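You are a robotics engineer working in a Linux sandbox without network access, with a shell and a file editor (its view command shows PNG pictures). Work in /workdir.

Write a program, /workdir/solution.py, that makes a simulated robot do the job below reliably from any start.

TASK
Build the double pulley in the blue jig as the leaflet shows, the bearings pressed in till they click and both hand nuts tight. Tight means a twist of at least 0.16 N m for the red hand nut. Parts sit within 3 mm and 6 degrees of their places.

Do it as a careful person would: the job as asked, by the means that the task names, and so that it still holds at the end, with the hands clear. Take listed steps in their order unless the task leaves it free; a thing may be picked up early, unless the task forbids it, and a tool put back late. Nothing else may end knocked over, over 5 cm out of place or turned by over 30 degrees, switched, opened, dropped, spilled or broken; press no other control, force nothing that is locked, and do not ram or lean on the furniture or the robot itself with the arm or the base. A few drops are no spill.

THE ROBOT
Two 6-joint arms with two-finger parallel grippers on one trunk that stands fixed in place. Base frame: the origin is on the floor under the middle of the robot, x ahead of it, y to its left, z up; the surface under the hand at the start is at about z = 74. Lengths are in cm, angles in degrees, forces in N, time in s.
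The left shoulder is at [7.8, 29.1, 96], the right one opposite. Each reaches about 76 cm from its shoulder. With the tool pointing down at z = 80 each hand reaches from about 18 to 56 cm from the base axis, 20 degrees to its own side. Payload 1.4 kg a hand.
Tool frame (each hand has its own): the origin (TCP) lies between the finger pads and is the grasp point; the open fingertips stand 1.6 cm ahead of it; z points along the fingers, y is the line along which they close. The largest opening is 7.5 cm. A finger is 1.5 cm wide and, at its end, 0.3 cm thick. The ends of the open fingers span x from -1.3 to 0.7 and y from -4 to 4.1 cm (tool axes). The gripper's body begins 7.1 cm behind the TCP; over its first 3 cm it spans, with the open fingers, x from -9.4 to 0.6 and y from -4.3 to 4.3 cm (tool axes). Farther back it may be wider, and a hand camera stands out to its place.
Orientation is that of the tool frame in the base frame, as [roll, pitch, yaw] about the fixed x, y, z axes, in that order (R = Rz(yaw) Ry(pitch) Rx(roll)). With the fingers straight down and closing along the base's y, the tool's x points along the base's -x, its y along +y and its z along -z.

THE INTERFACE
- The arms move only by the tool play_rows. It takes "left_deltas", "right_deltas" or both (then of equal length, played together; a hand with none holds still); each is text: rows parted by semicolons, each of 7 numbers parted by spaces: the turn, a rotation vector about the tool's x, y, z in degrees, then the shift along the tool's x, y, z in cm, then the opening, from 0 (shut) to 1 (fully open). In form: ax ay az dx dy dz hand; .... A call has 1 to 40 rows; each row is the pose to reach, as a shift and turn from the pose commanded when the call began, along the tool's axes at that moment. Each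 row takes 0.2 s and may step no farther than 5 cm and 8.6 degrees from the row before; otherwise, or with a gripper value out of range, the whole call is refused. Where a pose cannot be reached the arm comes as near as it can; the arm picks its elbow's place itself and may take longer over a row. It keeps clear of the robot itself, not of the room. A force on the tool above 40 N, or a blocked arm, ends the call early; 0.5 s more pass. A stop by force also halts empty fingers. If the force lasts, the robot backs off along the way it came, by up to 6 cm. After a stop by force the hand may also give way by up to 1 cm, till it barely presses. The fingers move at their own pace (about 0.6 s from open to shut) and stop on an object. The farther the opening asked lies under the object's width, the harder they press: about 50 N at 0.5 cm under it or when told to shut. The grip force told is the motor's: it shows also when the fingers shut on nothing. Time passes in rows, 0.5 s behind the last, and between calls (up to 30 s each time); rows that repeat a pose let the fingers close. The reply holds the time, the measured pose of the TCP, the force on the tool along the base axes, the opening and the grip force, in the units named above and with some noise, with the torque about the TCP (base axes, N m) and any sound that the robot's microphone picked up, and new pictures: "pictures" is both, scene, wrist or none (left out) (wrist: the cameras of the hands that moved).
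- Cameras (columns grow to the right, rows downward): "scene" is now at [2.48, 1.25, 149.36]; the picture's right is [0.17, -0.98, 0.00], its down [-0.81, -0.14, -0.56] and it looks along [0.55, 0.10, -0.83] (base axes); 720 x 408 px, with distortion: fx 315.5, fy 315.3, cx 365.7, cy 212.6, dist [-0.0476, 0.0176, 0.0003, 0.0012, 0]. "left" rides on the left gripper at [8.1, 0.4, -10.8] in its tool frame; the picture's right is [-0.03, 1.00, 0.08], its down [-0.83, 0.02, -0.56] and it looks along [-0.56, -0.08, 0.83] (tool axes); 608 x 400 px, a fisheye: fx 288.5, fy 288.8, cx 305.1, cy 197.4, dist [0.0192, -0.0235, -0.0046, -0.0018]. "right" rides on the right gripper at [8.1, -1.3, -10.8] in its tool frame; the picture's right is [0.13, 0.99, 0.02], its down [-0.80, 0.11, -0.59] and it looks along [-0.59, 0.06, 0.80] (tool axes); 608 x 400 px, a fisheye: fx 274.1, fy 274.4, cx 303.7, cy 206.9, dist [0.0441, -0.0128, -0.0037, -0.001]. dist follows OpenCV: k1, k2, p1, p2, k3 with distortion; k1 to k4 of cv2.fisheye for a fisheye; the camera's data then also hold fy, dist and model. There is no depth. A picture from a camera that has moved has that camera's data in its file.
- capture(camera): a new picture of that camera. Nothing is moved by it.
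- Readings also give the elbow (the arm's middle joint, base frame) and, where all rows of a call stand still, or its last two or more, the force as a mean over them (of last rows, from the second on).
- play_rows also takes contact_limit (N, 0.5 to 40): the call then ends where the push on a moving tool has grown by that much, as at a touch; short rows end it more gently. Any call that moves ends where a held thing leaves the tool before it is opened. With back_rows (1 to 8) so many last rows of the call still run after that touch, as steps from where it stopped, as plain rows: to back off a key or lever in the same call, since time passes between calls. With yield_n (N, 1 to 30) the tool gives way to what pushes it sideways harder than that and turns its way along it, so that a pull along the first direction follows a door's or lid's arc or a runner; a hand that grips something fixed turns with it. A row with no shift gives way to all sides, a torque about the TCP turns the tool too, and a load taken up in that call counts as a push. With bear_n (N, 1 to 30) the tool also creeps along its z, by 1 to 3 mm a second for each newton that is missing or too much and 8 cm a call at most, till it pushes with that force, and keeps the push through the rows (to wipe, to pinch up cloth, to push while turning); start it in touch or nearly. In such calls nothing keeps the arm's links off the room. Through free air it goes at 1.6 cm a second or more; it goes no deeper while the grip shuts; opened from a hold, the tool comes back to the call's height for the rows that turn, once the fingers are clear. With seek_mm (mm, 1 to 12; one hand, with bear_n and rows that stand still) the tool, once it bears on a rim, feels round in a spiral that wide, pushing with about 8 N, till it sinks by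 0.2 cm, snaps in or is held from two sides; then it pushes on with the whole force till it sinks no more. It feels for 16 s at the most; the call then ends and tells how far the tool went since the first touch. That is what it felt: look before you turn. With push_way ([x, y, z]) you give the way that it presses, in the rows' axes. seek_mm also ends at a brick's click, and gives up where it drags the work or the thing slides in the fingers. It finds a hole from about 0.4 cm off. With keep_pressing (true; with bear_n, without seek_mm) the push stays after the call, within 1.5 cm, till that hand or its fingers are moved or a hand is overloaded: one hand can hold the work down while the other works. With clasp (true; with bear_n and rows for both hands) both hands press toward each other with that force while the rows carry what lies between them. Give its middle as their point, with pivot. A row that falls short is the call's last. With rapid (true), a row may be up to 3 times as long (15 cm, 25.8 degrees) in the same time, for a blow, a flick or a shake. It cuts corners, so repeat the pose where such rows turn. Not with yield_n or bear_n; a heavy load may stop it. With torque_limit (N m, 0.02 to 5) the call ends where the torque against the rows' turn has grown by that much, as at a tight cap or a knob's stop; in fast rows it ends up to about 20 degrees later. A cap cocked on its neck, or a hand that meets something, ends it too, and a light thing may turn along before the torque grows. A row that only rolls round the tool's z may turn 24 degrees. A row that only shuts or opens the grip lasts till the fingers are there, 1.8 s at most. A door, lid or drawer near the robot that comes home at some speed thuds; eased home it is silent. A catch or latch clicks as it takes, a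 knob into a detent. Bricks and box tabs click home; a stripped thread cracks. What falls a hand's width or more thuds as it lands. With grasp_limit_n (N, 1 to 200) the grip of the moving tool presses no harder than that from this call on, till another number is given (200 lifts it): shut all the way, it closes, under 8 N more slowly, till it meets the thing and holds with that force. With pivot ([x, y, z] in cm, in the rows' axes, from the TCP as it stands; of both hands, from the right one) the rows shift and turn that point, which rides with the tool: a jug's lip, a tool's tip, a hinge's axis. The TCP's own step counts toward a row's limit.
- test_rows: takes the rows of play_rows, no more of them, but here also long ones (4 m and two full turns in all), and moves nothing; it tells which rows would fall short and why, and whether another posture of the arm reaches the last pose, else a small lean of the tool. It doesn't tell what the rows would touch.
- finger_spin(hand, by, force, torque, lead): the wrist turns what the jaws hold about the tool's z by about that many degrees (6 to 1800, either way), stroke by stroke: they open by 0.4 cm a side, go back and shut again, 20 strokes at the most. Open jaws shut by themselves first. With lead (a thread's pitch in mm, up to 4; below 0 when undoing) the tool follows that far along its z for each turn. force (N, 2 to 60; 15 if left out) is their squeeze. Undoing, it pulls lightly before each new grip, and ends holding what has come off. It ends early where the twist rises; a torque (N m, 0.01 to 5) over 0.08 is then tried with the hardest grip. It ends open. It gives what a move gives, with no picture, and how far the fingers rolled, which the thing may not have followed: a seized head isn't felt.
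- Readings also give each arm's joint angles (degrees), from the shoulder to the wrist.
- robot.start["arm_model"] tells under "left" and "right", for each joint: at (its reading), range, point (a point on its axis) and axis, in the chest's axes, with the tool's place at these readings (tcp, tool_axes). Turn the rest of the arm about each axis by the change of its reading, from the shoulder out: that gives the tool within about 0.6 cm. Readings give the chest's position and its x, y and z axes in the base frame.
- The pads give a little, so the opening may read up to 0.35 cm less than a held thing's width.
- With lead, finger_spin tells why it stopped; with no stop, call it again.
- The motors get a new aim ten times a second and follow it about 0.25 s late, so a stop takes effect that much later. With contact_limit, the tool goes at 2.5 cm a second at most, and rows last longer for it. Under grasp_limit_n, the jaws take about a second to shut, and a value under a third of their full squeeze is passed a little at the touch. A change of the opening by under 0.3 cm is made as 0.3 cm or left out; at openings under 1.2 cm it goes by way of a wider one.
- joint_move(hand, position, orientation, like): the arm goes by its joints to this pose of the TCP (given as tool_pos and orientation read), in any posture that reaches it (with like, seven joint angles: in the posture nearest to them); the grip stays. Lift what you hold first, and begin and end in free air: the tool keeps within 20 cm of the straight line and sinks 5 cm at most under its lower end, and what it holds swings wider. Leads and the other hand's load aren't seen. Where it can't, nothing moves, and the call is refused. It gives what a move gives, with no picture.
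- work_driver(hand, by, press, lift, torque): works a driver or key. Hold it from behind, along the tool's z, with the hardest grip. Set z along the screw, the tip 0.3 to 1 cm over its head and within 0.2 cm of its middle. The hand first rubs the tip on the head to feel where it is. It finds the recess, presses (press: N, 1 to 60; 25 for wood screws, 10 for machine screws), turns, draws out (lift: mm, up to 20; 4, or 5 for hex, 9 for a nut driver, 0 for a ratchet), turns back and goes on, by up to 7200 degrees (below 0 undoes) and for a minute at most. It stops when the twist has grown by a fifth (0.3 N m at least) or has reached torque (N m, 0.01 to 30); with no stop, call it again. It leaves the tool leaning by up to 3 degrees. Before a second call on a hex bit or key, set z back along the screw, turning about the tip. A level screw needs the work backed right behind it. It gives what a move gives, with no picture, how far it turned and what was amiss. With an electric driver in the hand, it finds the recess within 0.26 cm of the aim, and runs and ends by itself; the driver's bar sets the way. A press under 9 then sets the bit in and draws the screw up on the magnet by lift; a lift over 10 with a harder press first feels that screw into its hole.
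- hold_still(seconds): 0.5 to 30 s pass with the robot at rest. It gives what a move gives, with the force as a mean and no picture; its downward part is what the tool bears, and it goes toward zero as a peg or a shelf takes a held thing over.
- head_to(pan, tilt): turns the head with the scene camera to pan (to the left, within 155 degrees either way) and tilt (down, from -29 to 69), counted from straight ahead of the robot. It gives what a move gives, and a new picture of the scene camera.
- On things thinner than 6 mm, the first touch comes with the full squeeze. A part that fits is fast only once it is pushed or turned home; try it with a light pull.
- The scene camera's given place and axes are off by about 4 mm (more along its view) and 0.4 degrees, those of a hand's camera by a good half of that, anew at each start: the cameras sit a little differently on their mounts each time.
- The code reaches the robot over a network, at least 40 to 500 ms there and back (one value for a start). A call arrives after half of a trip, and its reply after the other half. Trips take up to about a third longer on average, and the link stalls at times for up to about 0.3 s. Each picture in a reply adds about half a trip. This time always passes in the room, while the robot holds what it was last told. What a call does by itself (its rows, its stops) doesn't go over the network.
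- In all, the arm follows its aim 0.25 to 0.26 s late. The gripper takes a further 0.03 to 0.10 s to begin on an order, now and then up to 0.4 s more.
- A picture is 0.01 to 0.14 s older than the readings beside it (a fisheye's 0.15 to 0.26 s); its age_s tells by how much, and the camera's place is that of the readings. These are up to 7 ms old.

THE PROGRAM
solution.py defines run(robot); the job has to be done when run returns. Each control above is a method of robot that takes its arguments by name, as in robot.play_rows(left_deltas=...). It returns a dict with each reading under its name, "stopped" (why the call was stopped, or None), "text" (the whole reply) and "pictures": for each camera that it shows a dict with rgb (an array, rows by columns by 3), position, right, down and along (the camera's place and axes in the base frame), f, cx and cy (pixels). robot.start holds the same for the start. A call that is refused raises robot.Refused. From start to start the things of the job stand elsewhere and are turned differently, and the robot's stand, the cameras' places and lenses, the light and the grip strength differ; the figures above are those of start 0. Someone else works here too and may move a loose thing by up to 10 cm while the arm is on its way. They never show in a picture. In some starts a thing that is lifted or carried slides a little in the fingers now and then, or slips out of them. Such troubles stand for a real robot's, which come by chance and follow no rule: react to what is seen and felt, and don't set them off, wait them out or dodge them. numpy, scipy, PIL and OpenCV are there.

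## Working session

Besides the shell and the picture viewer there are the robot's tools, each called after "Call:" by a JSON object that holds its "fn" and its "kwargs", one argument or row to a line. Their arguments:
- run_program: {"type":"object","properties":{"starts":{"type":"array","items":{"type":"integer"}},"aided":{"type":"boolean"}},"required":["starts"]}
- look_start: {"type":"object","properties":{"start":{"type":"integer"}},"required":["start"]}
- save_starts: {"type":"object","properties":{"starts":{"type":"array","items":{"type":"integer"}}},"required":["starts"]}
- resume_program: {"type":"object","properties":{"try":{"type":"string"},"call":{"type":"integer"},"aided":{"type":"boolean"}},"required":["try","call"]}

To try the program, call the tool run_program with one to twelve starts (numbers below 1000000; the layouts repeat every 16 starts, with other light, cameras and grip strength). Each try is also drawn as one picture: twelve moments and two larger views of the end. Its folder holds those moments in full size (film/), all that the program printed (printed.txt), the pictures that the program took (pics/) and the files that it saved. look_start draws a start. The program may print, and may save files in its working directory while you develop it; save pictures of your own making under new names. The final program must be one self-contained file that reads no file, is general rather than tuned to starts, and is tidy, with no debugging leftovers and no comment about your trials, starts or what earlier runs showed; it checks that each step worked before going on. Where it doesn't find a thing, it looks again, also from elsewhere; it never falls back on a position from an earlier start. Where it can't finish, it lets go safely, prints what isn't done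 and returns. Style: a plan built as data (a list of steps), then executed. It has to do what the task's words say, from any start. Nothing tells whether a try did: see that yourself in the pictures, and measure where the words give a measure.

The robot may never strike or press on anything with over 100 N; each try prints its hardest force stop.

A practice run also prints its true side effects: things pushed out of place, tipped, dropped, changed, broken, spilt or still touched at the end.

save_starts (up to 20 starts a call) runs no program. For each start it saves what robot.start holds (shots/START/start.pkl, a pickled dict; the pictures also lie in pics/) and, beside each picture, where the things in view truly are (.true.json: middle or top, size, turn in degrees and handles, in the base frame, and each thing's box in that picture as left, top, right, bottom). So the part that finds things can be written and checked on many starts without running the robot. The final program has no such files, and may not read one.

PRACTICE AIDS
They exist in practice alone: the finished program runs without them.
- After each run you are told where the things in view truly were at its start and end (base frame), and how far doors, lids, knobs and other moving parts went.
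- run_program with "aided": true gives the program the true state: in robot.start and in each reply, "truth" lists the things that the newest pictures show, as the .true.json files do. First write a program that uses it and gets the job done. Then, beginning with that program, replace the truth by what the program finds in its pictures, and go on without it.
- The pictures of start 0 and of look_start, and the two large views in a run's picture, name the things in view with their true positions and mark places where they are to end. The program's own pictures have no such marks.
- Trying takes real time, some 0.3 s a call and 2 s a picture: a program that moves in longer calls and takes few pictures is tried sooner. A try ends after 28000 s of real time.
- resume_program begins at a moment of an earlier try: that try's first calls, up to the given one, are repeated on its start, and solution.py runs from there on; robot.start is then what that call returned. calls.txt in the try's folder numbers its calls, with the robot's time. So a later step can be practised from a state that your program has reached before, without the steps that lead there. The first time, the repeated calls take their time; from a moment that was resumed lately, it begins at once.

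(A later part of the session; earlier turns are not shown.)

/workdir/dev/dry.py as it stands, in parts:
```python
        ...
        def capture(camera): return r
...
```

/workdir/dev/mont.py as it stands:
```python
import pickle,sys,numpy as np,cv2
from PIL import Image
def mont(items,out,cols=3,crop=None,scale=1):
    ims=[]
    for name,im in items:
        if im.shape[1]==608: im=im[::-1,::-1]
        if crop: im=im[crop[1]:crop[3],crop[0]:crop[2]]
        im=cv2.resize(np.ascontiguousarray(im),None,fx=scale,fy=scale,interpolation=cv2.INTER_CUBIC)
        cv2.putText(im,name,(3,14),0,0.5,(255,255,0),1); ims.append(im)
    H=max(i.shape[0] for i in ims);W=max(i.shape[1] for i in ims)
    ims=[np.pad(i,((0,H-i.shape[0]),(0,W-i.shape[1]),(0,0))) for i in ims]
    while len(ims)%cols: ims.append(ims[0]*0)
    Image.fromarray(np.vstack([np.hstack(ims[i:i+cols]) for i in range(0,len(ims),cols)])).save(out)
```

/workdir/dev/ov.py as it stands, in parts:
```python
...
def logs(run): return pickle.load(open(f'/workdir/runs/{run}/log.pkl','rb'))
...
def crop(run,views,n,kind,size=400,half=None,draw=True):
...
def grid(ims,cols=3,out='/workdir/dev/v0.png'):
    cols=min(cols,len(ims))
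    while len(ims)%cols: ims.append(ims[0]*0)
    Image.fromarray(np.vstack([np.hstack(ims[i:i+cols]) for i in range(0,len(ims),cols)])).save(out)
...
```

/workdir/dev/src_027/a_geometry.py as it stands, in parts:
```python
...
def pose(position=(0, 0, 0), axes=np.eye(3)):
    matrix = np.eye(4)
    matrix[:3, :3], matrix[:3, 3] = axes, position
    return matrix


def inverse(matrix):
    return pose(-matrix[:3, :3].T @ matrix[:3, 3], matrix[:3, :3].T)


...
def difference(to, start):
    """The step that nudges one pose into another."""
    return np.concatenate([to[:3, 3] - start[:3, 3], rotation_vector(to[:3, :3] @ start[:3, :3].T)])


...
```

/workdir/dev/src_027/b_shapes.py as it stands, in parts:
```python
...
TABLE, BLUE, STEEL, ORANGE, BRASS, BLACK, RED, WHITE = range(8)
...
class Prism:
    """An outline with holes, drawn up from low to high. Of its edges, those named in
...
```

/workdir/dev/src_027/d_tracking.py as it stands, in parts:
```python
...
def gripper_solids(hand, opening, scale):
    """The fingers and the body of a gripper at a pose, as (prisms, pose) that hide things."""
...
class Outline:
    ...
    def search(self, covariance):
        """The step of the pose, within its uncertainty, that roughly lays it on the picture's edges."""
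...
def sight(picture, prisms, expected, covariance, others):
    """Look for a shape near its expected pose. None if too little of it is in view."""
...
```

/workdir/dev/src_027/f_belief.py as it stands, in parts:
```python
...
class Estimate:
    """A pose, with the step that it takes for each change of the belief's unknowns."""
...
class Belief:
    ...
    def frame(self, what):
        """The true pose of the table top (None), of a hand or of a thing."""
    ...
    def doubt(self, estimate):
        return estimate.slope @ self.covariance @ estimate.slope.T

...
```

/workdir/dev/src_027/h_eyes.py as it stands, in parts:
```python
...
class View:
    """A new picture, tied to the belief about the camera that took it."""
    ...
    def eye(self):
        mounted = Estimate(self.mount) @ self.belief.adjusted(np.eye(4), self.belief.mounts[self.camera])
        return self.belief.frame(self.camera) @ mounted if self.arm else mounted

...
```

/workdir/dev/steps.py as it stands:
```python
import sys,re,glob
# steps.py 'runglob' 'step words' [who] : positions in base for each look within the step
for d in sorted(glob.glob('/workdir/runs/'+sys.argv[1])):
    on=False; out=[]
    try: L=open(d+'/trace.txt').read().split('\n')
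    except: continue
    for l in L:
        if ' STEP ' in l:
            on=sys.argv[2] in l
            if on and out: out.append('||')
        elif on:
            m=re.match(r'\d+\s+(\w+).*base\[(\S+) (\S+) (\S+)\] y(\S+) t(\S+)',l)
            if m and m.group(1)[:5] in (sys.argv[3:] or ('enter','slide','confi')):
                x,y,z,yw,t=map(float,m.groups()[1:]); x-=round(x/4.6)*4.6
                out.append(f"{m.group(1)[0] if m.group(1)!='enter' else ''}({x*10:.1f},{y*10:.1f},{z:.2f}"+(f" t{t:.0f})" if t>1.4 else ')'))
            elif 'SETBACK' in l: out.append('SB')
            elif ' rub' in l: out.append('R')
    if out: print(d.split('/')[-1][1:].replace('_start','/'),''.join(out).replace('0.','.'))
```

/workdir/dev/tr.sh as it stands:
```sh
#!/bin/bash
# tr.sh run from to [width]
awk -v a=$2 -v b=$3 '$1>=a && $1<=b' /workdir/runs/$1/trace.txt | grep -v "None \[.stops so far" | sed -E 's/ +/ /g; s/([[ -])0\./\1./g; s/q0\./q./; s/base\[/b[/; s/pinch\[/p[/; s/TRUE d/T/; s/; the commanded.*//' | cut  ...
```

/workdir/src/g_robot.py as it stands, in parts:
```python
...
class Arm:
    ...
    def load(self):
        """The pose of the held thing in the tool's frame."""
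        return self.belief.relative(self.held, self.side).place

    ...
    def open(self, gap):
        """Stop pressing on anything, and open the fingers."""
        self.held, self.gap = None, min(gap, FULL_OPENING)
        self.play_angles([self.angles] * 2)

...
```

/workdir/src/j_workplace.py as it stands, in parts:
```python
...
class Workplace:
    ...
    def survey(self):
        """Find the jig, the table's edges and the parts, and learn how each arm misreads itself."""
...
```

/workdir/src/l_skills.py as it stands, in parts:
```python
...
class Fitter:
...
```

```bash
cd /workdir && cat > dev/nut2.py <<'E'
import sys,pickle,re,numpy as np
sys.path.insert(0,'/workdir'); import solution as S
from scipy.spatial.transform import Rotation as R
def rd(r,s): return S.pose(r[s+'_tool_pos'],R.from_euler('xyz',r[s+'_orientation'],True).as_matrix())
run,a,b=sys.argv[1],int(sys.argv[2]),int(sys.argv[3])
log,_,st=pickle.load(open(f'runs/{run}/log.pkl','rb'))
tr={int(l.split()[0]):l for l in open(f'runs/{run}/trace.txt') if 'pinch[' in l}
last=None; pt=None
for n,(name,kw,r) in enumerate(log,1):
    if not a<=n<=b: 
        if name=='play_rows': last=r
        continue
    if name=='capture':
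        t=[ (u['centre'][1],u.get('turn')) for u in r.get('truth',[]) if u['name']=='red hand nut']
        m=re.search(r'\] y(\S+)',tr.get(n,'')); print('  see',m and m.group(1),'true',[x[1] for x in sorted(t)],end='')
    elif 'torque_limit' in kw:
        s='left' if 'left_deltas' in kw else 'right'; rows=kw[s+'_deltas'].count(';')+1
        by=np.degrees(S.difference(rd(r,s),rd(last,s))[5])
        print(f"\n{n} lim{kw['torque_limit']} rows{rows} by{by:.0f} Mz {last[s+'_moment'][2]}>{r[s+'_moment'][2]} op{last[s+'_opening']}>{r[s+'_opening']}",(r['stopped'] or '')[11:18],end='')
    if name=='play_rows': last=r
E
python3 dev/nut2.py 029_start13 560 650; echo; python3 dev/nut2.py 029_start13 1140 1158; grep -m2 torque runs/029_start13/trace.txt | cut -c1-330
```

```text
  see -104.1 true [None, None]
564 lim0.2 rows37 by-145 Mz 0.02>0.06 op3.95>3.95   see 111.7 true [None, None]
570 lim0.2 rows37 by-144 Mz 0.0>0.04 op3.95>3.95   see -33.0 true [None, None]
576 lim0.2 rows37 by-144 Mz 0.01>0.01 op3.95>3.95   see -176.3 true [None, None]
582 lim0.2 rows37 by-144 Mz 0.02>0.14 op3.95>3.95   see 39.9 true [None, None]
589 lim0.2 rows37 by-22 Mz 0.0>0.11 op3.95>3.95 row 8 (  see 17.5 true [None, None]
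596 lim0.4 rows39 by-28 Mz -0.02>1.86 op3.95>3.92   see 18.0 true [None, None]
603 lim0.2 rows31 by0 Mz 0.05>-0.03 op3.95>3.95 row 2 (  see 17.8 true [None, None]
609 lim0.4 rows39 by-25 Mz 0.0>0.23 op3.95>3.89 row 37   see 18.8 true [None, None]
616 lim0.4 rows39 by-28 Mz 0.04>1.86 op3.95>3.92   see 17.9 true [None, None]
622 lim0.2 rows31 by0 Mz 0.04>0.0 op3.95>3.95 row 2 (  see 17.9 true [None, None]
628 lim0.4 rows39 by-27 Mz 0.01>1.88 op3.95>3.92   see 18.3 true [None, None]
634 lim0.2 rows31 by0 Mz -0.02>0.05 op3.95>3.95 row 2 (  see 18.1 true [None, None]
640 lim0.4 rows39 by-28 Mz 0.04>1.92 op3.95>3.89   see 19.0 true [None, None]
647 lim0.2 rows31 by0 Mz -0.01>-0.02 op3.95>3.95 row 2 (  see 18.4 true [None, None]
  see 18.3 true [None, None]
1143 lim0.2 rows13 by-0 Mz 0.03>0.07 op3.95>3.95 row 3 (  see 18.4 true [None, None]
1149 lim0.4 rows39 by0 Mz -0.02>0.11 op3.95>3.95 row 9 (  see 18.4 true [None, None]
1155 lim0.4 rows39 by-22 Mz 0.0>0.19 op3.95>3.89 row 36 589    >> play_rows stopped in row 8 (left hand): the torque grew by the amount asked; the commanded pose is now the measured one ['stopped in row 8 (left hand): the torque grew by the amount asked; the commanded pose is now the measured one']
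603    >> play_rows stopped in row 2 (left hand): the torque grew by the amount asked; the commanded pose is now the measured one ['stopped in row 2 (left hand): the torque grew by the amount asked; the commanded pose is now the measured one']
```

```bash
cd /workdir && grep -c crack runs/029*/trace.txt | tr '\n' ' '; dev/tr.sh 029_start5 478 562 125 | cut -c1-150; python3 dev/steps.py '029_start10' 'lay the studded'
```

```text
runs/029_start1/trace.txt:0 runs/029_start10/trace.txt:0 runs/029_start11/trace.txt:0 runs/029_start13/trace.txt:0 runs/029_start14/trace.txt:0 runs/029_start19/trace.txt:0 runs/029_start2/trace.txt:0 runs/029_start5/trace.txt:0 478 confirm r hand8 q.72/0.9/204 b[-4.53 -.07 6.10] y-172.7 t0.7 p[-.32 -.14 4.86] op6.00 F1 T[.9 .5 -.3] t0
478 STEP tighten the first hand nut cpu 111 scale .934
478 sweep 144 (2.4352372471911257, 'right', 30, 96)
478 sweep 72 (0.27619527746328454, 'right', 20, 60)
478 sweep 144 (2.4352372471911257, 'right', 30, 96)
480 tighten r hand13 q.67/1.9/220 b[4.62 .06 6.21] y-28.4 t0.5 p[-.37 -.11 4.44] op6.00 F-0 T[.8 .5 -.1] t0
486 tighten r hand13 q.55/4.7/252 b[4.47 .34 6.37] y-126.7 t2.1 p[.02 -.58 2.03] op6.00 F1 T[.2 .4 .0] t0 !hand8:0.08/4 !whee
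493 tighten r hand13 q.57/3.7/246 b[4.47 .03 6.29] y89.6 t2.4 p[-.01 -.22 2.23] op5.97 F-1 T[.7 .4 .1] t0 !hand8:0.71/7 !whee
500 tighten r hand13 q.55/2.8/245 b[4.49 -.01 6.14] y-55.6 t2.4 p[-.04 -.42 2.11] op5.97 F0 T[.6 .1 -.1] t0
508 tighten r hand13 q.55/1.1/244 b[4.49 -.03 6.08] y159.9 t2.5 p[-.05 -.28 2.17] op6.00 F1 T[.6 .5 -.0] t0
514 tighten r hand13 q.57/1.1/243 b[4.48 -.05 6.03] y16.4 t2.5 p[-.17 -.17 2.03] op6.00 F-0 T[.8 .4 -.0] t0
521 tighten r hand13 q.57/0.5/243 b[4.47 -.04 5.96] y-127.5 t2.5 p[-.13 -.11 2.05] op5.97 F-0 T[.5 .3 -.0] t0
527 tighten r hand13 q.57/1.4/246 b[4.46 -.05 5.91] y87.6 t2.6 p[-.00 -.04 2.15] op6.00 F0 T[.7 .5 -.0] t0
533 tighten r hand13 q.56/0.5/243 b[4.45 -.05 5.86] y-54.9 t2.6 p[-.18 -.15 2.05] op6.00 F-1 T[.7 .2 .0] t0
539 tighten r hand13 q.56/0.5/244 b[4.45 -.06 5.80] y160.2 t2.6 p[.09 -.03 2.21] op6.00 F0 T[.5 .5 .1] t0
545 tighten r hand13 q.55/0.9/246 b[4.45 -.07 5.75] y16.5 t2.6 p[.21 .04 2.11] op5.97 F-0 T[.8 .3 .0] t0
547 SETBACK the fingers missed the hand nut
549 sweep 144 (3.1497744527234364, 'right', 20, 96)
549 sweep 72 (0.9835742828495158, 'right', 25, 24)
549 sweep 144 (3.1497744527234364, 'right', 20, 96)
551 tighten r hand13 q.68/6.4/191 b[4.57 .29 6.23] y16.3 t3.9 p[-.89 -.67 4.93] op6.00 F-2 T[.5 .3 .5] t0 !hand8:0.10/1 !whee
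554 SETBACK the fingers missed the hand nut
556 sweep 144 (4.1331156599658065, 'right', 25, 84)
556 sweep 72 (0.9652694025004012, 'right', 25, 24)
556 sweep 144 (4.1331156599658065, 'right', 25, 84)
558 tighten r hand13 q.67/3.9/205 b[4.51 .04 5.58] y14.9 t1.9 p[-.54 .02 4.96] op6.00 F-1 T[.7 .3 -.1] t0 !guar2:0.33/5 !jig0
29/10 (.6,-1.0,2.92)(1.2,-3.3,2.35)R(-3.7,-3.3,2.19)(-.3,-3.1,2.31)(-1.1,.4,3.13)(.9,-1.8,2.36)R(-3.7,-4.2,2.12 t2)(.3,-2.7,2.36)(.2,-.4,3.15)(2.7,-.7,2.39)R(-5.8,-4.1,2.17 t2)(-3.7,-4.3,2.31 t2)(3.1,1.3,3.08)(.2,-.0,3.04)(.5,.8,2.38)R(-1.3,-.9,2.38)(-.8,1.4,2.90)(.6,.2,2.39)R(1.0,2.1,2.39)SBSB(3.5,3.1,2.89)(1.3,-.8,3.05)(1.1,-3.6,2.41)R(.0,-.9,2.39)(-.1,-.3,3.03)(.5,-1.3,2.41)R(-.2,-.1,2.38)(.7,-.4,3.16)(.5,-.9,2.39)R(-2.0,-2.0,2.31)(-.6,-2.7,2.31)(-.1,-1.6,3.13)(-.3,.0,2.41)R(-.1,.5,2.38)(1.0,1.6,2.94)(-1.1,.6,2.38)R(-.6,-1.3,2.34)SB(.3,2.7,2.95)(.6,.1,2.56)R(-.5,.3,1.98)s(.0,-.9,2.01)c(.4,-1.3,1.88)
```

```bash
cd /workdir && cat dev/ov.py; grep " enter " runs/029_start10/trace.txt | sed -n '1,3p;15,16p;20,22p' | sed -E 's/ +/ /g' | cut -c1-150; grep -m3 "take stud" runs/029_start10/trace.txt
```

```text
"""ov.py run kind|all call... : crops around a thing with the believed edges"""
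import sys,pickle,json,glob,numpy as np,cv2
from PIL import Image
sys.path.insert(0,'/workdir')
import solution as S
K={k.name:k for k in [S.JIG,*S.PARTS]}
import functools
@functools.cache
def logs(run): return pickle.load(open(f'/workdir/runs/{run}/log.pkl','rb'))
@functools.cache
def files(run):
    fs=sorted(glob.glob(f'/workdir/runs/{run}/pics/*.png'),key=lambda f:int(f.split('/')[-1].split('_')[0]))[3:]
    return dict(zip([i+1 for i,l in enumerate(l for l in logs(run)[0] if isinstance(l[2],dict)) for _ in l[2]['pictures']],fs))
def load(run,n):
    f=files(run)[n]; d=json.load(open(f[:-4]+'.json')); d['rgb']=np.array(Image.open(f))[...,:3]; return d
def crop(run,views,n,kind,size=400,half=None,draw=True):
    d=load(run,n); P=S.Picture(d); cam,things,hand=views[n] if n in views else (None,[],None)
    sel=[t for t in things if kind in t[0] and t[1][2,3]>0]
    if sel:
        t=min(sel,key=lambda t:np.linalg.norm(t[1][:3,3]*hand[2]-S.apply(hand[0],S.PINCH)) if hand else 0); c=P.project(S.apply(t[1],[0,0,K[t[0]].height/2]))
        h=half or max(45,1.5*K[t[0]].reach*P.focal[0]/np.linalg.norm(t[1][:3,3]))
    else: c=np.array(d['rgb'].shape[1::-1])/2; h=half or 220
    s=size/2/h; M=np.array([[s,0,size/2-s*c[0]],[0,s,size/2-s*c[1]]])
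    im=cv2.warpAffine(d['rgb'],M,(size,size),flags=cv2.INTER_CUBIC)
    for t in things if draw else []:
        others=[(K[o[0]].prisms,o[1]) for o in things if o is not t]+(S.gripper_solids(*hand) if hand else [])
        O=S.Outline(P,K[t[0]].prisms,t[1],others)
        if O.count:
            for p in O.pixels[::2]@M[:,:2].T+M[:,2]: cv2.circle(im,tuple(np.int32(p*16)),16,(0,255,0),-1,cv2.LINE_AA,4)
    if d['rgb'].shape[1]==608: im=np.ascontiguousarray(im[::-1,::-1])
    cv2.putText(im,f'{run[-7:]} {n}',(3,14),0,0.5,(255,255,0),1); return im
def grid(ims,cols=3,out='/workdir/dev/v0.png'):
    cols=min(cols,len(ims))
    while len(ims)%cols: ims.append(ims[0]*0)
    Image.fromarray(np.vstack([np.hstack(ims[i:i+cols]) for i in range(0,len(ims),cols)])).save(out)
if __name__=='__main__':
    run,kind=sys.argv[1:3]; _,views,_=pickle.load(open(f'/workdir/runs/{run}/log.pkl','rb'))
    grid([crop(run,views,int(n.strip('-')),kind,draw=not n.endswith('-')) for n in sys.argv[3:]])
33 enter r stud1 q0.82/1.3/348 base[0.06 -0.10 2.92] y0.2 t0.5 pinch[-3.35 -3.11 3.49] op0.84 F-3 TRUE d[-0.5 -0.3 0.1] t1
35 enter r stud1 q0.84/2.2/350 base[0.12 -0.33 2.35] y0.3 t0.9 pinch[-3.44 -3.11 3.40] op0.84 F-2 TRUE d[-0.4 -0.1 0.1] t0
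37 enter r stud1 q0.75/1.2/341 base[-0.37 -0.33 2.19] y-0.3 t1.4 pinch[-3.33 -3.11 3.54] op0.84 F-1 TRUE d[-0.4 -0.1 -0.0] t2
61 enter r stud1 q0.80/1.4/358 base[0.05 0.08 2.38] y0.5 t0.4 pinch[-3.51 -3.17 3.38] op0.84 F-2 TRUE d[-0.2 0.1 -0.1] t0
63 enter r stud1 q0.80/1.9/349 base[-0.13 -0.09 2.38] y0.2 t1.0 pinch[-3.43 -3.23 3.42] op0.82 F-0 TRUE d[-0.2 0.1 -0.1] t2
93 enter r stud1 q0.82/2.5/389 base[0.35 0.31 2.89] y0.5 t0.3 pinch[-1.29 -4.27 3.57] op0.86 F-3 TRUE d[-0.5 -0.0 0.1] t1 !bear11:0.19/2
95 enter r stud1 q0.80/2.3/395 base[0.13 -0.08 3.05] y-0.1 t0.4 pinch[-1.38 -4.24 3.56] op0.86 F-2 TRUE d[-0.5 0.1 -0.0] t1 !bear11:0.13/1
97 enter r stud1 q0.79/1.6/388 base[0.11 -0.36 2.41] y0.1 t1.1 pinch[-1.44 -4.26 3.56] op0.86 F0 TRUE d[-0.4 0.1 0.1] t0 !bear11:0.19/1
14  take stud1 right cost 13.1 pitch 50 roll 0 at [67.35 -2.84] q [25 75 45 10  5  1] to [53.69 -21.18] [  6  36 117 -20 -18 -20]
78  take stud1 right cost 5.4 pitch 40 roll 0 at [59.36 -63.15] q [-30  68  52  19   7   4] to [53.83 -20.73] [ 14  37 107  -4   8   6]
134  take stud1 right cost 0.6 pitch 15 roll 0 at [37.38 -26.34] q [  8  23 127  17  -5 -25] to [54.09 -20.83] [12 55 66 44 -1 -8]
```

```bash
cd /workdir && cat src/d_tracking.py
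```

```text
# --------------------------------------------------------------------------------------
# Fitting a shape to the edges in a picture. Poses here are in the camera's frame, and
# lengths are those of the shapes, that is, true lengths divided by the parts' scale.
# --------------------------------------------------------------------------------------

TINTS = np.array([[.31, .36, .33], [.17, .32, .51], [.33, .34, .33], [.55, .29, .16],
                  [.47, .40, .13], [.32, .34, .34], [.62, .19, .19], [.33, .34, .33]])
SHADES = np.array([0, 0, np.nan, 0, np.nan, -1, 0, 0])


def gripper_solids(hand, opening, scale):
    """The fingers and the body of a gripper at a pose, as (prisms, pose) that hide things."""
    hand = pose(hand[:3, 3] / scale, hand[:3, :3])
    fronts = [Prism(BLACK, np.array([[-7, -20], [7, -20], [7, -5.8], [-7, -5.8]]) / scale, -9.4, 0.7)]
    pads = []
    for side in (1, -1):
        outline = (FINGER_FRONT + [opening / 2, 0]) * [side, 1] / scale
        fronts.append(Prism(BLACK, outline[::side], -0.5 / scale, 0.65 / scale))
        faces = sorted(side * (opening / 2 + np.array([0.05, 0.3])) / scale)
        pads.append(Prism(BLACK, FINGER_PAD[:, ::-1] / scale, *faces))
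    return [(fronts, hand @ pose(axes=np.c_[Y, Z, X])), (pads, hand @ pose(axes=np.c_[Z, X, Y]))]


def cast(solids, rays):
    """What rays from the camera meet first: distance, index of the solid, material, normal."""
    distance, owner = np.full(len(rays), np.inf), np.full(len(rays), -1)
    material, normal = np.full(len(rays), TABLE), np.zeros((len(rays), 3))
    middle = unit(rays.mean(axis=0))
    spread = np.arccos(np.clip((rays @ middle).min(), -1, 1))
    for index, (prisms, place) in enumerate(solids):
        eye, local, axis = inverse(place)[:3, 3], rays @ place[:3, :3], middle @ place[:3, :3]
        for prism in prisms:
            away = np.linalg.norm(prism.centre - eye)
            aside = np.arccos(np.clip((prism.centre - eye) @ axis / away, -1, 1))
            if away > prism.radius and aside > spread + np.arcsin(prism.radius / away):
                continue
            reach, facing = prism.cast(eye, local)
            nearer = reach < distance
            distance[nearer], owner[nearer] = reach[nearer], index
            material[nearer], normal[nearer] = prism.material, facing[nearer] @ place[:3, :3].T
    return distance, owner, material, normal


class Outline:
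    """The edge points of a shape that should show in a picture."""

    def __init__(self, picture, prisms, place, others):
        self.picture = picture
        eye = inverse(place)[:3, 3]
        spacing = 2.0 * np.linalg.norm(eye) / picture.focal[0]
        self.slack = 0.09 / spacing  # by how many pixels rounded edges may lie off the shape's
        rows = np.vstack([prism.edges(eye, max(spacing, prism.radius / 30)) for prism in prisms])
        points = apply(place, rows[:, :3])
        pixels = picture.project(points)
        slopes = np.stack([picture.project(points + 1e-3 * axis) - pixels for axis in (X, Y, Z)], axis=-1) / 1e-3
        normals = unit(np.einsum("nij,nj->ni", slopes, rows[:, 3:] @ place[:3, :3].T))[:, ::-1] * [1, -1]
        keep = np.flatnonzero(picture.contains(pixels) & (points[:, 2] > 1))
        self.count = len(keep)
        if not self.count:
            return
        flanks = [picture.rays(pixels[keep] + side * 1.3 * normals[keep]) for side in (-1, 1)]
        hits = cast([(prisms, place), *others], np.vstack([*flanks, unit(points[keep])]))
        distance, owner, material, facing = (np.stack(np.split(values, 3)) for values in hits)
        ahead = np.linalg.norm(points[keep], axis=1) - distance
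        shown = (ahead[2] < 0.05) & (ahead[:2] < np.where(owner[:2] == 0, 12 * spacing, 0.1)).all(axis=0)
        flush = ((facing[0] * facing[1]).sum(axis=1) > 0.9) & (ahead[:2].min(axis=0) > -1.5)
        shown &= (material[0] != material[1]) | ~flush
        keep = keep[shown]
        self.count, self.points, self.pixels, self.normals = len(keep), rows[keep, :3], pixels[keep], normals[keep]
        levers = (points - place[:3, 3])[keep, None]
        self.slopes = np.concatenate([slopes[keep], np.cross(levers, slopes[keep])], axis=-1)
        before, after = material[:2, shown]
        self.tint = TINTS[after] - TINTS[before]
        self.red = (before == RED) != (after == RED)
        self.tinted = np.linalg.norm(self.tint, axis=1) > 0.12
        self.shade = np.sign(np.nan_to_num(SHADES[after] - SHADES[before]))
        self.floor = np.where(np.isnan(SHADES[after] + SHADES[before]), 0.3, 0.1)
        self.floor[~self.tinted & (self.shade == 0)] = 0.6
        self.best = np.where(self.floor == 0.6, 0.6, 1.0)

    def contrast(self, before, after, which=slice(None)):
        """The change of colour across the edge points; beside red only its hue counts, not glints."""
        change = after - before
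        return np.where(self.red[which], np.abs(change @ np.float32([1, -0.5, -0.5])), np.sqrt((change ** 2).sum(axis=-1)))

    def fitness(self, before, after, which=slice(None)):
        """How well pairs of colours across the edge points suit the materials there, 0 to 1."""
        def tints(colours):
            return colours / (colours.sum(axis=-1, keepdims=True) + 30)
        tint = self.tint[which]
        by_tint = ((tints(after) - tints(before)) * tint).sum(axis=-1) / (0.3 * (tint ** 2).sum(axis=1) + 1e-6)
        by_shade = (after - before).sum(axis=-1) * self.shade[which] > 0
        return np.clip(np.where(self.tinted[which], by_tint, by_shade), self.floor[which], 1)

    def scores(self, steps, span):
        """How well the picture agrees with each of many steps of the pose."""
        which = np.unique(np.linspace(0, self.count - 1, 90).astype(int))
        pixels = self.pixels[which] + (steps @ self.slopes[which].reshape(-1, 6).T).reshape(len(steps), -1, 2)
        before, after = (self.picture.colours(pixels + side * span * self.normals[which]) for side in (-1, 1))
        contrast = self.contrast(before, after, which)
        return (self.fitness(before, after, which) * contrast / (contrast + 30)).mean(axis=1)

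    def search(self, covariance):
        """The step of the pose, within its uncertainty, that roughly lays it on the picture's edges."""
        root = np.linalg.cholesky(covariance)
        _, spread, axes = np.linalg.svd(self.slopes.reshape(-1, 6) @ root, full_matrices=False)
        spread, root = spread / np.sqrt(self.count) + 1e-9, root @ axes.T
        random = np.random.default_rng(0)
        count = int(np.clip(30 * np.prod(np.maximum(1, spread)), 200, 5000))
        trials = np.vstack([np.zeros(6), random.normal(size=(count, 6)) * np.minimum(1.3, spread)])
        for span, stride, kept in ((2.5, 2.0, 25), (2.0, 1.2, 12), (1.5, 0.6, 5), (1.2, 0.3, 3), (1.2, 0, 1)):
            merit = 60 * self.scores(trials @ root.T, span) - (trials ** 2).sum(axis=1) / 2
            best = trials[np.argsort(-merit)[:kept]]
            scatter = random.normal(size=(24 * kept, 6)) * np.minimum(stride / spread, np.minimum(0.5, spread))
            trials = np.vstack([best, np.repeat(best, 24, axis=0) + scatter])
        return root @ best[0]

    def candidates(self):
        """Edges in the picture near each edge point: their offsets along its normal and strengths."""
        offsets = np.arange(-5.5, 5.6, 0.5)[:, None, None]
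        along = self.normals[:, ::-1] * [1, -1]
        profile = np.mean([self.picture.colours(self.pixels + offsets * self.normals + shift * along)
                           for shift in (-0.8, 0, 0.8)], axis=0)
        contrast = self.contrast(profile[:-2], profile[2:])
        left, peak, right = contrast[1:-3], contrast[2:-2], contrast[3:-1]
        is_peak = (peak > left) & (peak >= right)
        places = offsets[3:-3, :, 0] + is_peak * 0.25 * (right - left) / np.maximum(2 * peak - left - right, 1e-6)
        return places, is_peak * self.fitness(profile[:-6], profile[6:]) * peak ** 2 / (peak ** 2 + 9.0 ** 2)

    def fit(self, mean, covariance):
        """The likeliest step of the pose, and each edge point's offset and weight."""
        places, strengths = self.candidates()
        self.rows = np.einsum("ni,nij->nj", self.normals, self.slopes)
        prior, step = np.linalg.inv(covariance), np.zeros(6)
        for width in np.hypot([1.3, 1.1, 0.9, 0.7, 0.6, 0.6, 0.6], self.slack):
            shares = strengths * np.exp(-0.5 * ((places - self.rows @ step) / width) ** 2)
            weights = shares.sum(axis=0)
            offsets = (shares * places).sum(axis=0) / (weights + 1e-9)
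            weighted = self.rows.T * weights / 0.6 ** 2
            step = np.linalg.solve(prior + weighted @ self.rows, prior @ mean + weighted @ offsets)
        return step, offsets, weights


@dataclass
class Sighting:
    """A shape found in a picture: rows @ (step from the expected pose) = values, to a noise of one."""
    rows: np.ndarray
    values: np.ndarray
    quality: float
    surprise: float
    count: int


def sight(picture, prisms, expected, covariance, others):
    """Look for a shape near its expected pose. None if too little of it is in view."""
    covariance = covariance + np.diag([0.02] * 3 + [0.002] * 3) ** 2
    place = expected
    for stage in ("search", "fit", "measure"):
        outline = Outline(picture, prisms, place, others)
        if outline.count < 14:
            return None
        if stage == "search":
            step = outline.search(covariance)
        else:
            step, offsets, weights = outline.fit(difference(expected, place), covariance)
        place = nudged(place, step)
    # Blur and shading shift and swell a whole outline a little, so a small one's size tells nothing of its distance.
    radii, small = outline.pixels - outline.pixels.mean(axis=0), max(prism.radius for prism in prisms) < 1.5
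    errors = np.c_[0.2 * outline.normals, (2.0 if small else 0.2) * (unit(radii) * outline.normals).sum(axis=1),
                   (0.3 if small else 0.0) * (radii * outline.normals).sum(axis=1)]
    noise = 0.55 * max(1.0, np.sqrt(weights.sum() / 80))
    system = np.c_[errors, outline.rows, offsets - outline.rows @ step] * np.sqrt(weights)[:, None] / noise
    triangle = np.linalg.qr(np.vstack([system, np.eye(4, 11)]), mode="r")
    rows = triangle[4:10, 4:10]
    values = triangle[4:10, 10] + rows @ difference(place, expected)
    surprise = np.sqrt(values @ np.linalg.solve(rows @ covariance @ rows.T + np.eye(6), values))
    return Sighting(rows, values, weights.sum() / outline.best.sum(), surprise, outline.count)
```

```bash
cd /workdir/dev && python3 - <<'E'
from ov import *
v=logs('029_start10')[1]; w=logs('029_start5')[1]
grid([crop('029_start10',v,61,'stud',600,130),crop('029_start10',v,61,'stud',600,130,False),crop('029_start5',w,486,'nut',600,130),crop('029_start5',w,545,'nut',600,130)],2)
E
```

```text
(no output)
```

View /workdir/dev/v0.png

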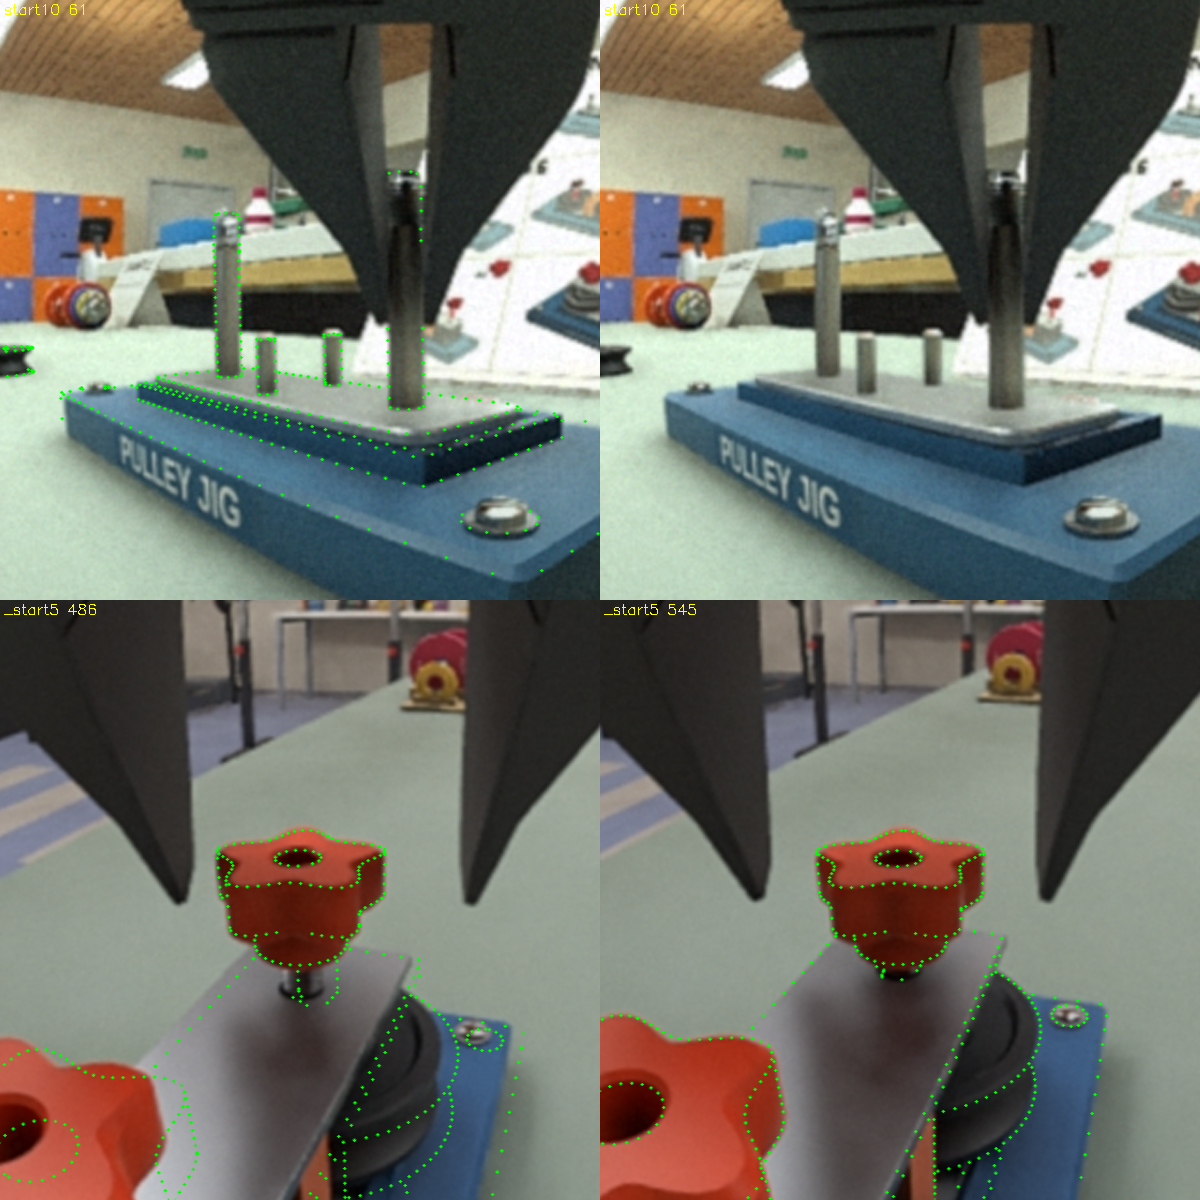

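```bash
cd /workdir && cat > dev/stat.py <<'E'
import sys,re,glob,collections
lost=collections.Counter(); tot=collections.Counter(); P=collections.defaultdict(list)
for d in sorted(glob.glob('/workdir/runs/'+sys.argv[1])):
    key=None
    for l in open(d+'/trace.txt'):
        if 'pinch[' in l:
            w=l.split()[1]; tot[w]+=1
            if len(re.findall(r'!(?:hand|whee|guar|jig|stud|dril)',l))>=3: lost[w,d[-11:]]+=1
        m=re.match(r'\d+  take (\D+)\d+ \w+ cost \S+ pitch (\S+)',l)
        if m: key=[m.group(1),int(m.group(2)),0,False]
        if key and l.split()[1]=='enter' and not key[3]: key[3]=True; P[key[0]].append(key)
        if key and l.split()[1]=='rub': key[2]+=1
print(dict(lost),dict(tot))
for k,v in P.items(): print(k,' '.join(f"{p}"+(f"r{r}" if r else '') for _,p,r,_ in sorted(v)))
E
python3 dev/stat.py '029*'; grep -B6 "shut to 0.0" runs/029_start2/trace.txt | sed -E 's/ +/ /g' | cut -c1-140
```

```text
{('tighten', '/029_start1'): 1, ('set_down', '029_start10'): 1, ('close_in', '029_start10'): 2, ('close_in', '029_start14'): 1, ('grasp', '029_start14'): 1, ('take', '/029_start5'): 1, ('tighten', '/029_start5'): 2} {'take': 251, 'close_in': 398, 'grasp': 120, 'set_down': 47, 'fit': 103, 'enter': 315, 'slide_do': 101, 'confirm': 117, 'look': 200, 'tighten': 684}
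stud 15r1 15r1 20r1 20r1 30r1 35 35r1 40 40r5 50r5
guar 20 20 20r1 25 30 30 30r1 35
bush 15 15 15 15 20 20 20 20 25 25 25 30 30 35 35 40
whee 15 15 15 15 15 15 15 20 20 20 20 25 25 25 30 35
bear 15 15 15 15r1 20 20 20 20r1 20r1 25 25 25r1 30 30r1 40 40
spac 15 15 15 15 15 20 20 20 20 20 25 25 25 25r1 30 30
dril 15 20r1 30 30 30 35 40
hand 15 15 15 20 20 20 20 20r1 25 25 25 25 30 30
197 close_in l bear6 q0.65/4.9/109 base[19.90 -8.25 -1.99] y-83.1 t0.3 pinch[-0.03 -0.16 0.93] op4.02 F-1 TRUE d[-0.4 0.7 0.3] t0
199 close_in l bear6 q0.66/4.9/107 base[19.86 -8.25 -1.99] y-83.4 t0.3 pinch[-0.11 -0.08 0.89] op4.02 F-0 TRUE d[-0.4 0.7 0.3] t0
201 close_in l bear6 q0.63/5.3/108 base[19.87 -8.15 -1.99] y-80.3 t0.3 pinch[0.23 -0.00 1.24] op4.02 F-0 TRUE d[-0.5 0.7 0.3] t0
203 close_in l bear6 q0.67/4.7/107 base[19.88 -8.20 -1.99] y-80.8 t0.3 pinch[-0.42 0.12 0.60] op4.02 F-0 TRUE d[-0.5 0.7 0.3] t0
205 close_in l bear6 q0.64/5.0/107 base[19.83 -8.22 -1.99] y-81.5 t0.3 pinch[0.01 0.26 1.22] op4.02 F0 TRUE d[-0.5 0.6 0.3] t0
207 close_in l bear6 q0.68/5.4/107 base[19.83 -8.23 -1.99] y-85.1 t0.3 pinch[0.02 -0.03 1.29] op4.02 F0 TRUE d[-0.4 0.6 0.3] t0
209 SETBACK the fingers shut to 0.0 cm, which does not suit the bearing
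--
354 confirm l bear11 q0.79/1.3/69 base[-4.60 -0.00 2.66] y-68.9 t1.4 pinch[0.03 0.35 7.95] op2.81 F-1 TRUE d[-0.6 0.6 0.3] t0
354 STEP put the first spacer on cpu 88 scale 0.986
354 take spac12 left cost 0.8 pitch 25 roll 0 at [31.28 0.76] q [-48 32 119 4 4 3] to [50.57 5.14] [-29 49 74 32 3 3]
356 take l spac12 q0.81/1.3/89 base[-1.37 19.36 -1.86] y-80.3 t0.3 pinch[-0.34 0.36 12.09] op3.51 F1 TRUE d[-0.7 0.6 0.4] t0
358 close_in l spac12 q0.77/1.6/120 base[-1.37 19.36 -1.86] y-79.6 t0.3 pinch[-0.08 -0.04 2.55] op3.51 F-1 TRUE d[-0.7 0.6 0.4] t0 !stud1:0.
360 close_in l spac12 q0.64/1.5/126 base[-1.33 19.38 -1.86] y-78.7 t0.3 pinch[-0.02 -0.09 1.17] op3.51 F0 TRUE d[-0.7 0.7 0.4] t0
362 SETBACK the fingers shut to 0.0 cm, which does not suit the spacer
```

```bash
cd /workdir/dev && ./tr.sh 029_start2 363 378 120; python3 - <<'E'
from ov import *
v=logs('029_start2')[1]
ns=[n for n in sorted(v) if 360<=n<=378]
grid([crop('029_start2',v,207,'bear',400,60)]+[crop('029_start2',v,n,'spacer',400,60) for n in ns[:5]],3)
E
```

```text
363 take spac7 left cost 1.0 pitch 25 roll 0 at [32.67 -3.41] q [-48 41 102 19 18 38] to [50.58 5.16] [-29 49 74 32 3 3]
365 take l spac7 q.88/0.8/88 b[-5.61 17.99 -1.87] y-88.2 t0.3 p[.03 .08 12.57] op3.51 F1 T[-.6 .7 .4] t0
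367 close_in l spac7 q.79/2.3/120 b[-5.60 18.00 -1.87] y-88.9 t0.3 p[.07 -.19 2.63] op3.51 F0 T[-.6 .7 .4] t0 !jig0:0.37
369 close_in l spac7 q.66/1.6/126 b[-5.58 18.02 -1.87] y-89.1 t0.3 p[-.03 .05 1.08] op3.51 F-1 T[-.7 .7 .4] t0 !jig0:0.3
371 grasp l spac7 q.49/2.1/95 b[-5.67 18.57 -1.85] y-103.1 t1.7 p[-.09 .45 .99] op1.72 F0 T[-.7 .7 .3] t0 !spac12:0.15/3
373 take l spac7 q.56/1.9/94 b[-5.59 18.51 1.17] y-106.7 t2.1 p[-.12 .47 .96] op1.72 F-0 T[-.6 .7 .4] t0 !jig0:0.39/3 !s
376 fit l spac7 q.56/1.9/94 b[4.35 .25 9.99] y-27.6 t0.9 p[-.10 .46 .98] op1.72 F-0 T[-.7 .6 .5] t1
378 enter l spac7 q.56/2.1/92 b[4.73 .10 6.97] y-29.2 t0.8 p[-.06 .47 1.01] op1.72 F0 T[-.7 .6 .5] t2
```

View /workdir/dev/v0.png

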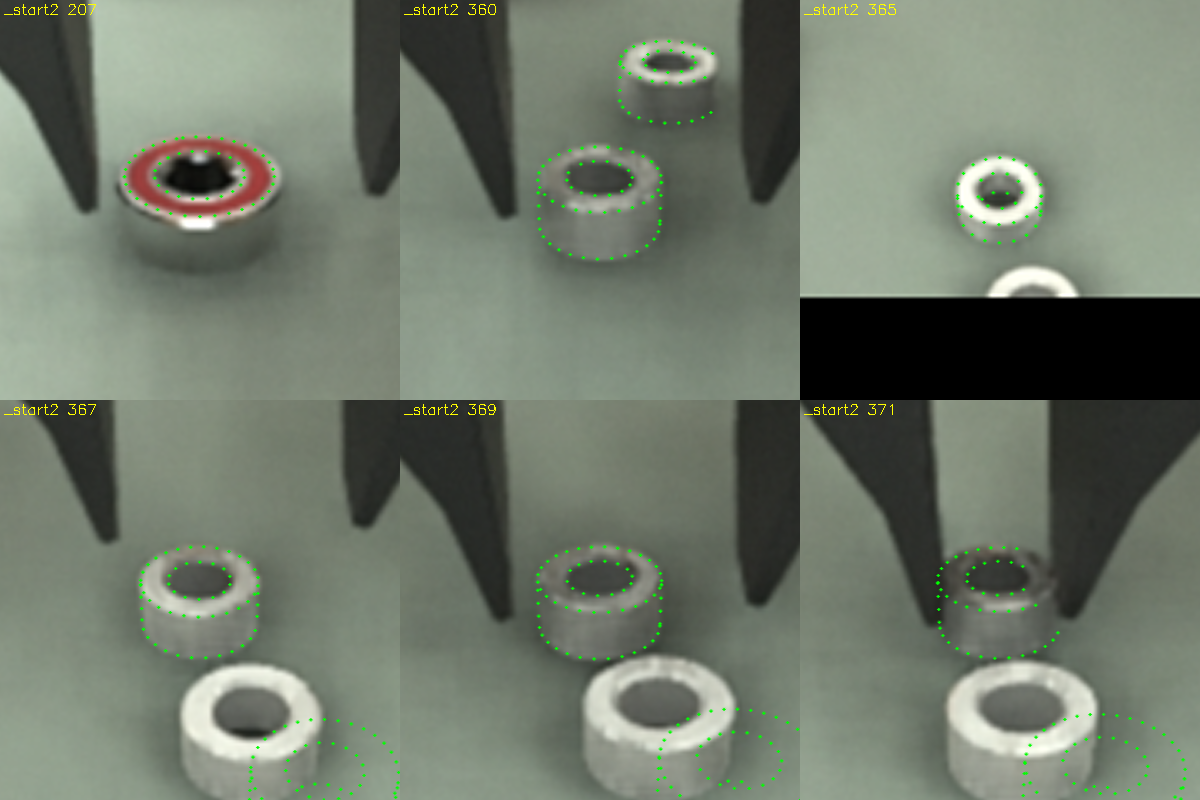

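```bash
cd /workdir/dev && cat replay.py load.py; for r in 029_start{1,2,5,10,11,13,14,19}; do echo -n "$r "; grep -E " grasp .* (bush|bear|spac|whee)" ../runs/$r/trace.txt | sed -E 's/.*grasp +(.) .*pinch\[(\S+) (\S+) .*/\1\3/' | sort | tr '\n' ' '; echo; done
```

```text
# replay.py RUN [solution]: runs a program against the logged replies; collects views
import os; os.environ["OMP_NUM_THREADS"]=os.environ["OPENBLAS_NUM_THREADS"]="1"
import sys,pickle,io,contextlib,numpy as np,cv2
sys.path.insert(0,'/workdir/dev')
from mont import mont
class End(BaseException): pass
def replay(run,sol=None,upto=10**9,quiet=True,hook=None):
    L=pickle.load(open(f'/workdir/runs/{run}/log.pkl','rb')); sol=sol or f'/workdir/runs/{run}/solution.py'
    st=run.split('start')[1]
    class Fake:
        class Refused(Exception): pass
        start=pickle.load(open(f'/workdir/runs/{run}/start.pkl' if os.path.exists(f'/workdir/runs/{run}/start.pkl') else f'/workdir/shots/{st}/start.pkl','rb')); n=0
        def __getattr__(s,name):
            def f(**kw):
                if Fake.n>=min(len(L),upto) or L[Fake.n][0]!=name: raise End()
                Fake.n+=1; return L[Fake.n-1][2]
            return f
    g={'__name__':'__main__'}; exec(compile(open(sol).read(),sol,'exec'),g); views={}
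    old=g['View'].track_all
    def ta(self,*a,**k):
        if hook: hook(g,Fake.n,self)
        r=old(self,*a,**k); views[Fake.n]=(self.picture,self.solids(),[(t.kind,self.seen.get(t)) for t in self.belief.known()]); return r
    g['View'].track_all=ta; cwd=os.getcwd(); os.makedirs('/tmp/rp',exist_ok=True); os.chdir('/tmp/rp')
    try:
        with contextlib.redirect_stdout(io.StringIO()) if quiet else contextlib.nullcontext(): g['run'](Fake())
    except End: pass
    os.chdir(cwd); return g,L,views
def draw(g,raw,view,focus=None,size=520,half=None,sighted=False,only=None,dots=True):
    pic,solids,seen=view; outs=[]
    for i,(k,s) in enumerate(seen):
        if only is not None and i not in only: continue
        o=g['Outline'](pic,k.prisms,s.place if sighted and s else solids[i][1],solids[:i]+solids[i+1:])
        if o.count: outs.append((i,o.pixels))
    if focus is None: c=np.array(raw.shape[1::-1])/2; h=half or 200
    elif isinstance(focus,int): px=dict(outs)[focus]; c=(px.max(0)+px.min(0))/2; h=half or (px.max(0)-px.min(0)).max()/2+8
    else: c=pic.project(g['apply'](solids[focus[0]][1],focus[1])); h=half or 50
    sc=size/2/h*(-1 if pic.fisheye else 1); A=np.array([[sc,0,size/2-sc*c[0]],[0,sc,size/2-sc*c[1]]]); im=cv2.warpAffine(raw,A,(size,size),flags=cv2.INTER_CUBIC)
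    for i,px in outs if dots else []:
        for u in px: cv2.circle(im,tuple(int(a) for a in (A@[*u,1])*16),13,[(255,0,0),(255,255,0),(0,255,255),(255,0,255),(0,255,0)][i%5 if i<13 else 1],-1,cv2.LINE_AA,4)
    return im
def rgb(L,n): return list(L[n-1][2]['pictures'].values())[0]['rgb']
import os; os.environ["OMP_NUM_THREADS"]=os.environ["OPENBLAS_NUM_THREADS"]="1"
import glob,sys,pickle,json
sys.path.insert(0,'/workdir/dev')
def load(pat='[a-z]'):
    g={'__name__':'__main__'}
    for f in sorted(glob.glob(f'/workdir/src/{pat}_*.py')): exec(compile(open(f).read(),f,'exec'),g)
    g['np'].set_printoptions(precision=2,suppress=True,linewidth=190)
    return g
029_start1 l-0.01 l-0.01 l-0.02 l-0.03 l-0.04 r-0.00 r-0.03 r-0.03 
029_start2 l0.41 l0.43 l0.45 r0.03 r0.03 r0.04 r0.04 r0.06 r0.07 
029_start5 l0.01 r-0.02 r-0.03 r-0.03 r-0.05 r-0.05 r-0.07 r0.00 r0.01 
029_start10 l-0.03 l-0.06 l-0.06 l-0.08 r-0.00 r-0.02 r-0.03 r0.00 r0.02 r0.02 r0.02 r0.03 
029_start11 l-0.01 l-0.03 r-0.01 r-0.02 r0.00 r0.01 r0.02 r0.05 r0.05 
029_start13 l-0.00 l-0.02 l-0.03 l-0.04 l-0.06 l0.00 l0.00 l0.01 l0.03 l0.05 r0.08 
029_start14 l-0.00 l-0.00 l-0.09 l0.02 l0.03 r-0.00 r0.01 r0.02 r0.03 r0.06 
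029_start19 r-0.01 r-0.02 r-0.03 r-0.04 r0.01 r0.01 r0.02 r0.03 
```

```bash
cd /workdir/dev && cat > rp.py <<'E'
"""Replay: current src against logged replies. Captures are taken in order; other calls jump to the reply before the next capture."""
from load import load; g=load(); globals().update(g)
import ov,pickle,glob,sys
class End(BaseException): pass
def fake(run,upto=10**9):
    log,_,st=ov.logs(run); L=[l for l in log if isinstance(l[2],dict)]
    class F:
        class Refused(Exception): pass
        start=st; n=0
        def __getattr__(s,name):
            def f(**kw):
                k=next((i for i in range(F.n,len(L)) if L[i][0]=='capture'),None)
                if k is None or k>=upto: raise End()
                if name!='capture':
                    F.n=k; return {**L[k-1][2],'stopped':None}
                if L[k][1]!=kw: raise End()
                F.n=k+1; return {**L[k][2],'pictures':{kw['camera']:{**L[k][2]['pictures'][kw['camera']],'rgb':ov.load(run,k+1)['rgb']}}}
            return f
    return F()
def runs(pat): return [d.split('/')[-1] for d in sorted(glob.glob('/workdir/runs/'+pat))]
E
cat > f1.py <<'E'
from rp import *
old=View.track_fingers
def tf(self):
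    (fronts, place), _ = gripper_solids(np.eye(4), self.arm.opening, 1.0)
    tips = [Prism(BLACK, front.starts[front.starts[:, 1] > -2], 0.6, 0.65, shows="top") for front in fronts[1:]]
    e = self.eye().inverse() @ self.belief.frame(self.camera) @ Estimate(place)
    s = sight(self.picture, tips, e.place, self.belief.doubt(e), [])
    old(self); m=self.belief.mean[self.belief.mounts[self.camera]]
    print(' ',self.camera[0],R.n,s and f'{s.quality:.2f}/{s.surprise:.1f}/{s.count}',m[:3],np.degrees(m[3:]),end='')
View.track_fingers=tf
for run in runs(sys.argv[1]):
    R=fake(run); f=Fitter(R); print(run[-7:],end='')
    try: f.survey()
    except End: print('END')
    print()
E
timeout 550 python3 f1.py '029*'
```

```text
_start1  l 7 0.62/2.6/116 [-0.09 -0.33 -0.10] [0.13 -0.04 -0.01]  r 12 0.71/2.6/132 [0.04 -0.14 0.05] [-0.05 -0.05 0.10]
start10  l 7 0.58/2.7/124 [0.06 -0.29 -0.15] [0.03 0.11 0.08]  r 12 0.72/2.5/120 [-0.02 -0.25 0.08] [0.11 0.14 -0.13]
start11  l 7 0.54/1.8/118 [-0.18 -0.04 -0.07] [-0.02 -0.07 0.16]  r 12 0.70/2.2/124 [0.07 -0.13 0.06] [-0.02 0.12 -0.20]
start13  l 7 0.49/1.9/116 [-0.02 -0.19 -0.10] [0.06 0.05 0.01]  r 12 0.75/2.4/126 [-0.10 -0.26 0.10] [0.22 -0.06 -0.08]
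start14  l 7 0.58/2.1/130 [0.12 -0.13 0.13] [0.12 0.17 0.04]  r 12 0.62/2.4/122 [0.10 -0.05 0.15] [0.03 0.14 -0.15]
start19  l 7 0.51/1.8/118 [-0.14 -0.06 -0.05] [-0.00 -0.09 0.14]  r 12 0.68/2.9/118 [-0.02 -0.23 0.09] [0.11 0.16 -0.16]
_start2  l 7 0.35/2.1/140 [-0.07 -0.10 0.00] [0.09 0.07 0.08]  r 12 0.67/2.6/124 [0.26 -0.11 -0.08] [-0.09 0.24 -0.20]
_start5  l 7 0.54/1.9/120 [-0.17 -0.06 -0.05] [-0.04 -0.10 0.28]  r 12 0.67/4.1/132 [-0.13 -0.39 0.14] [0.27 0.06 0.12]
```

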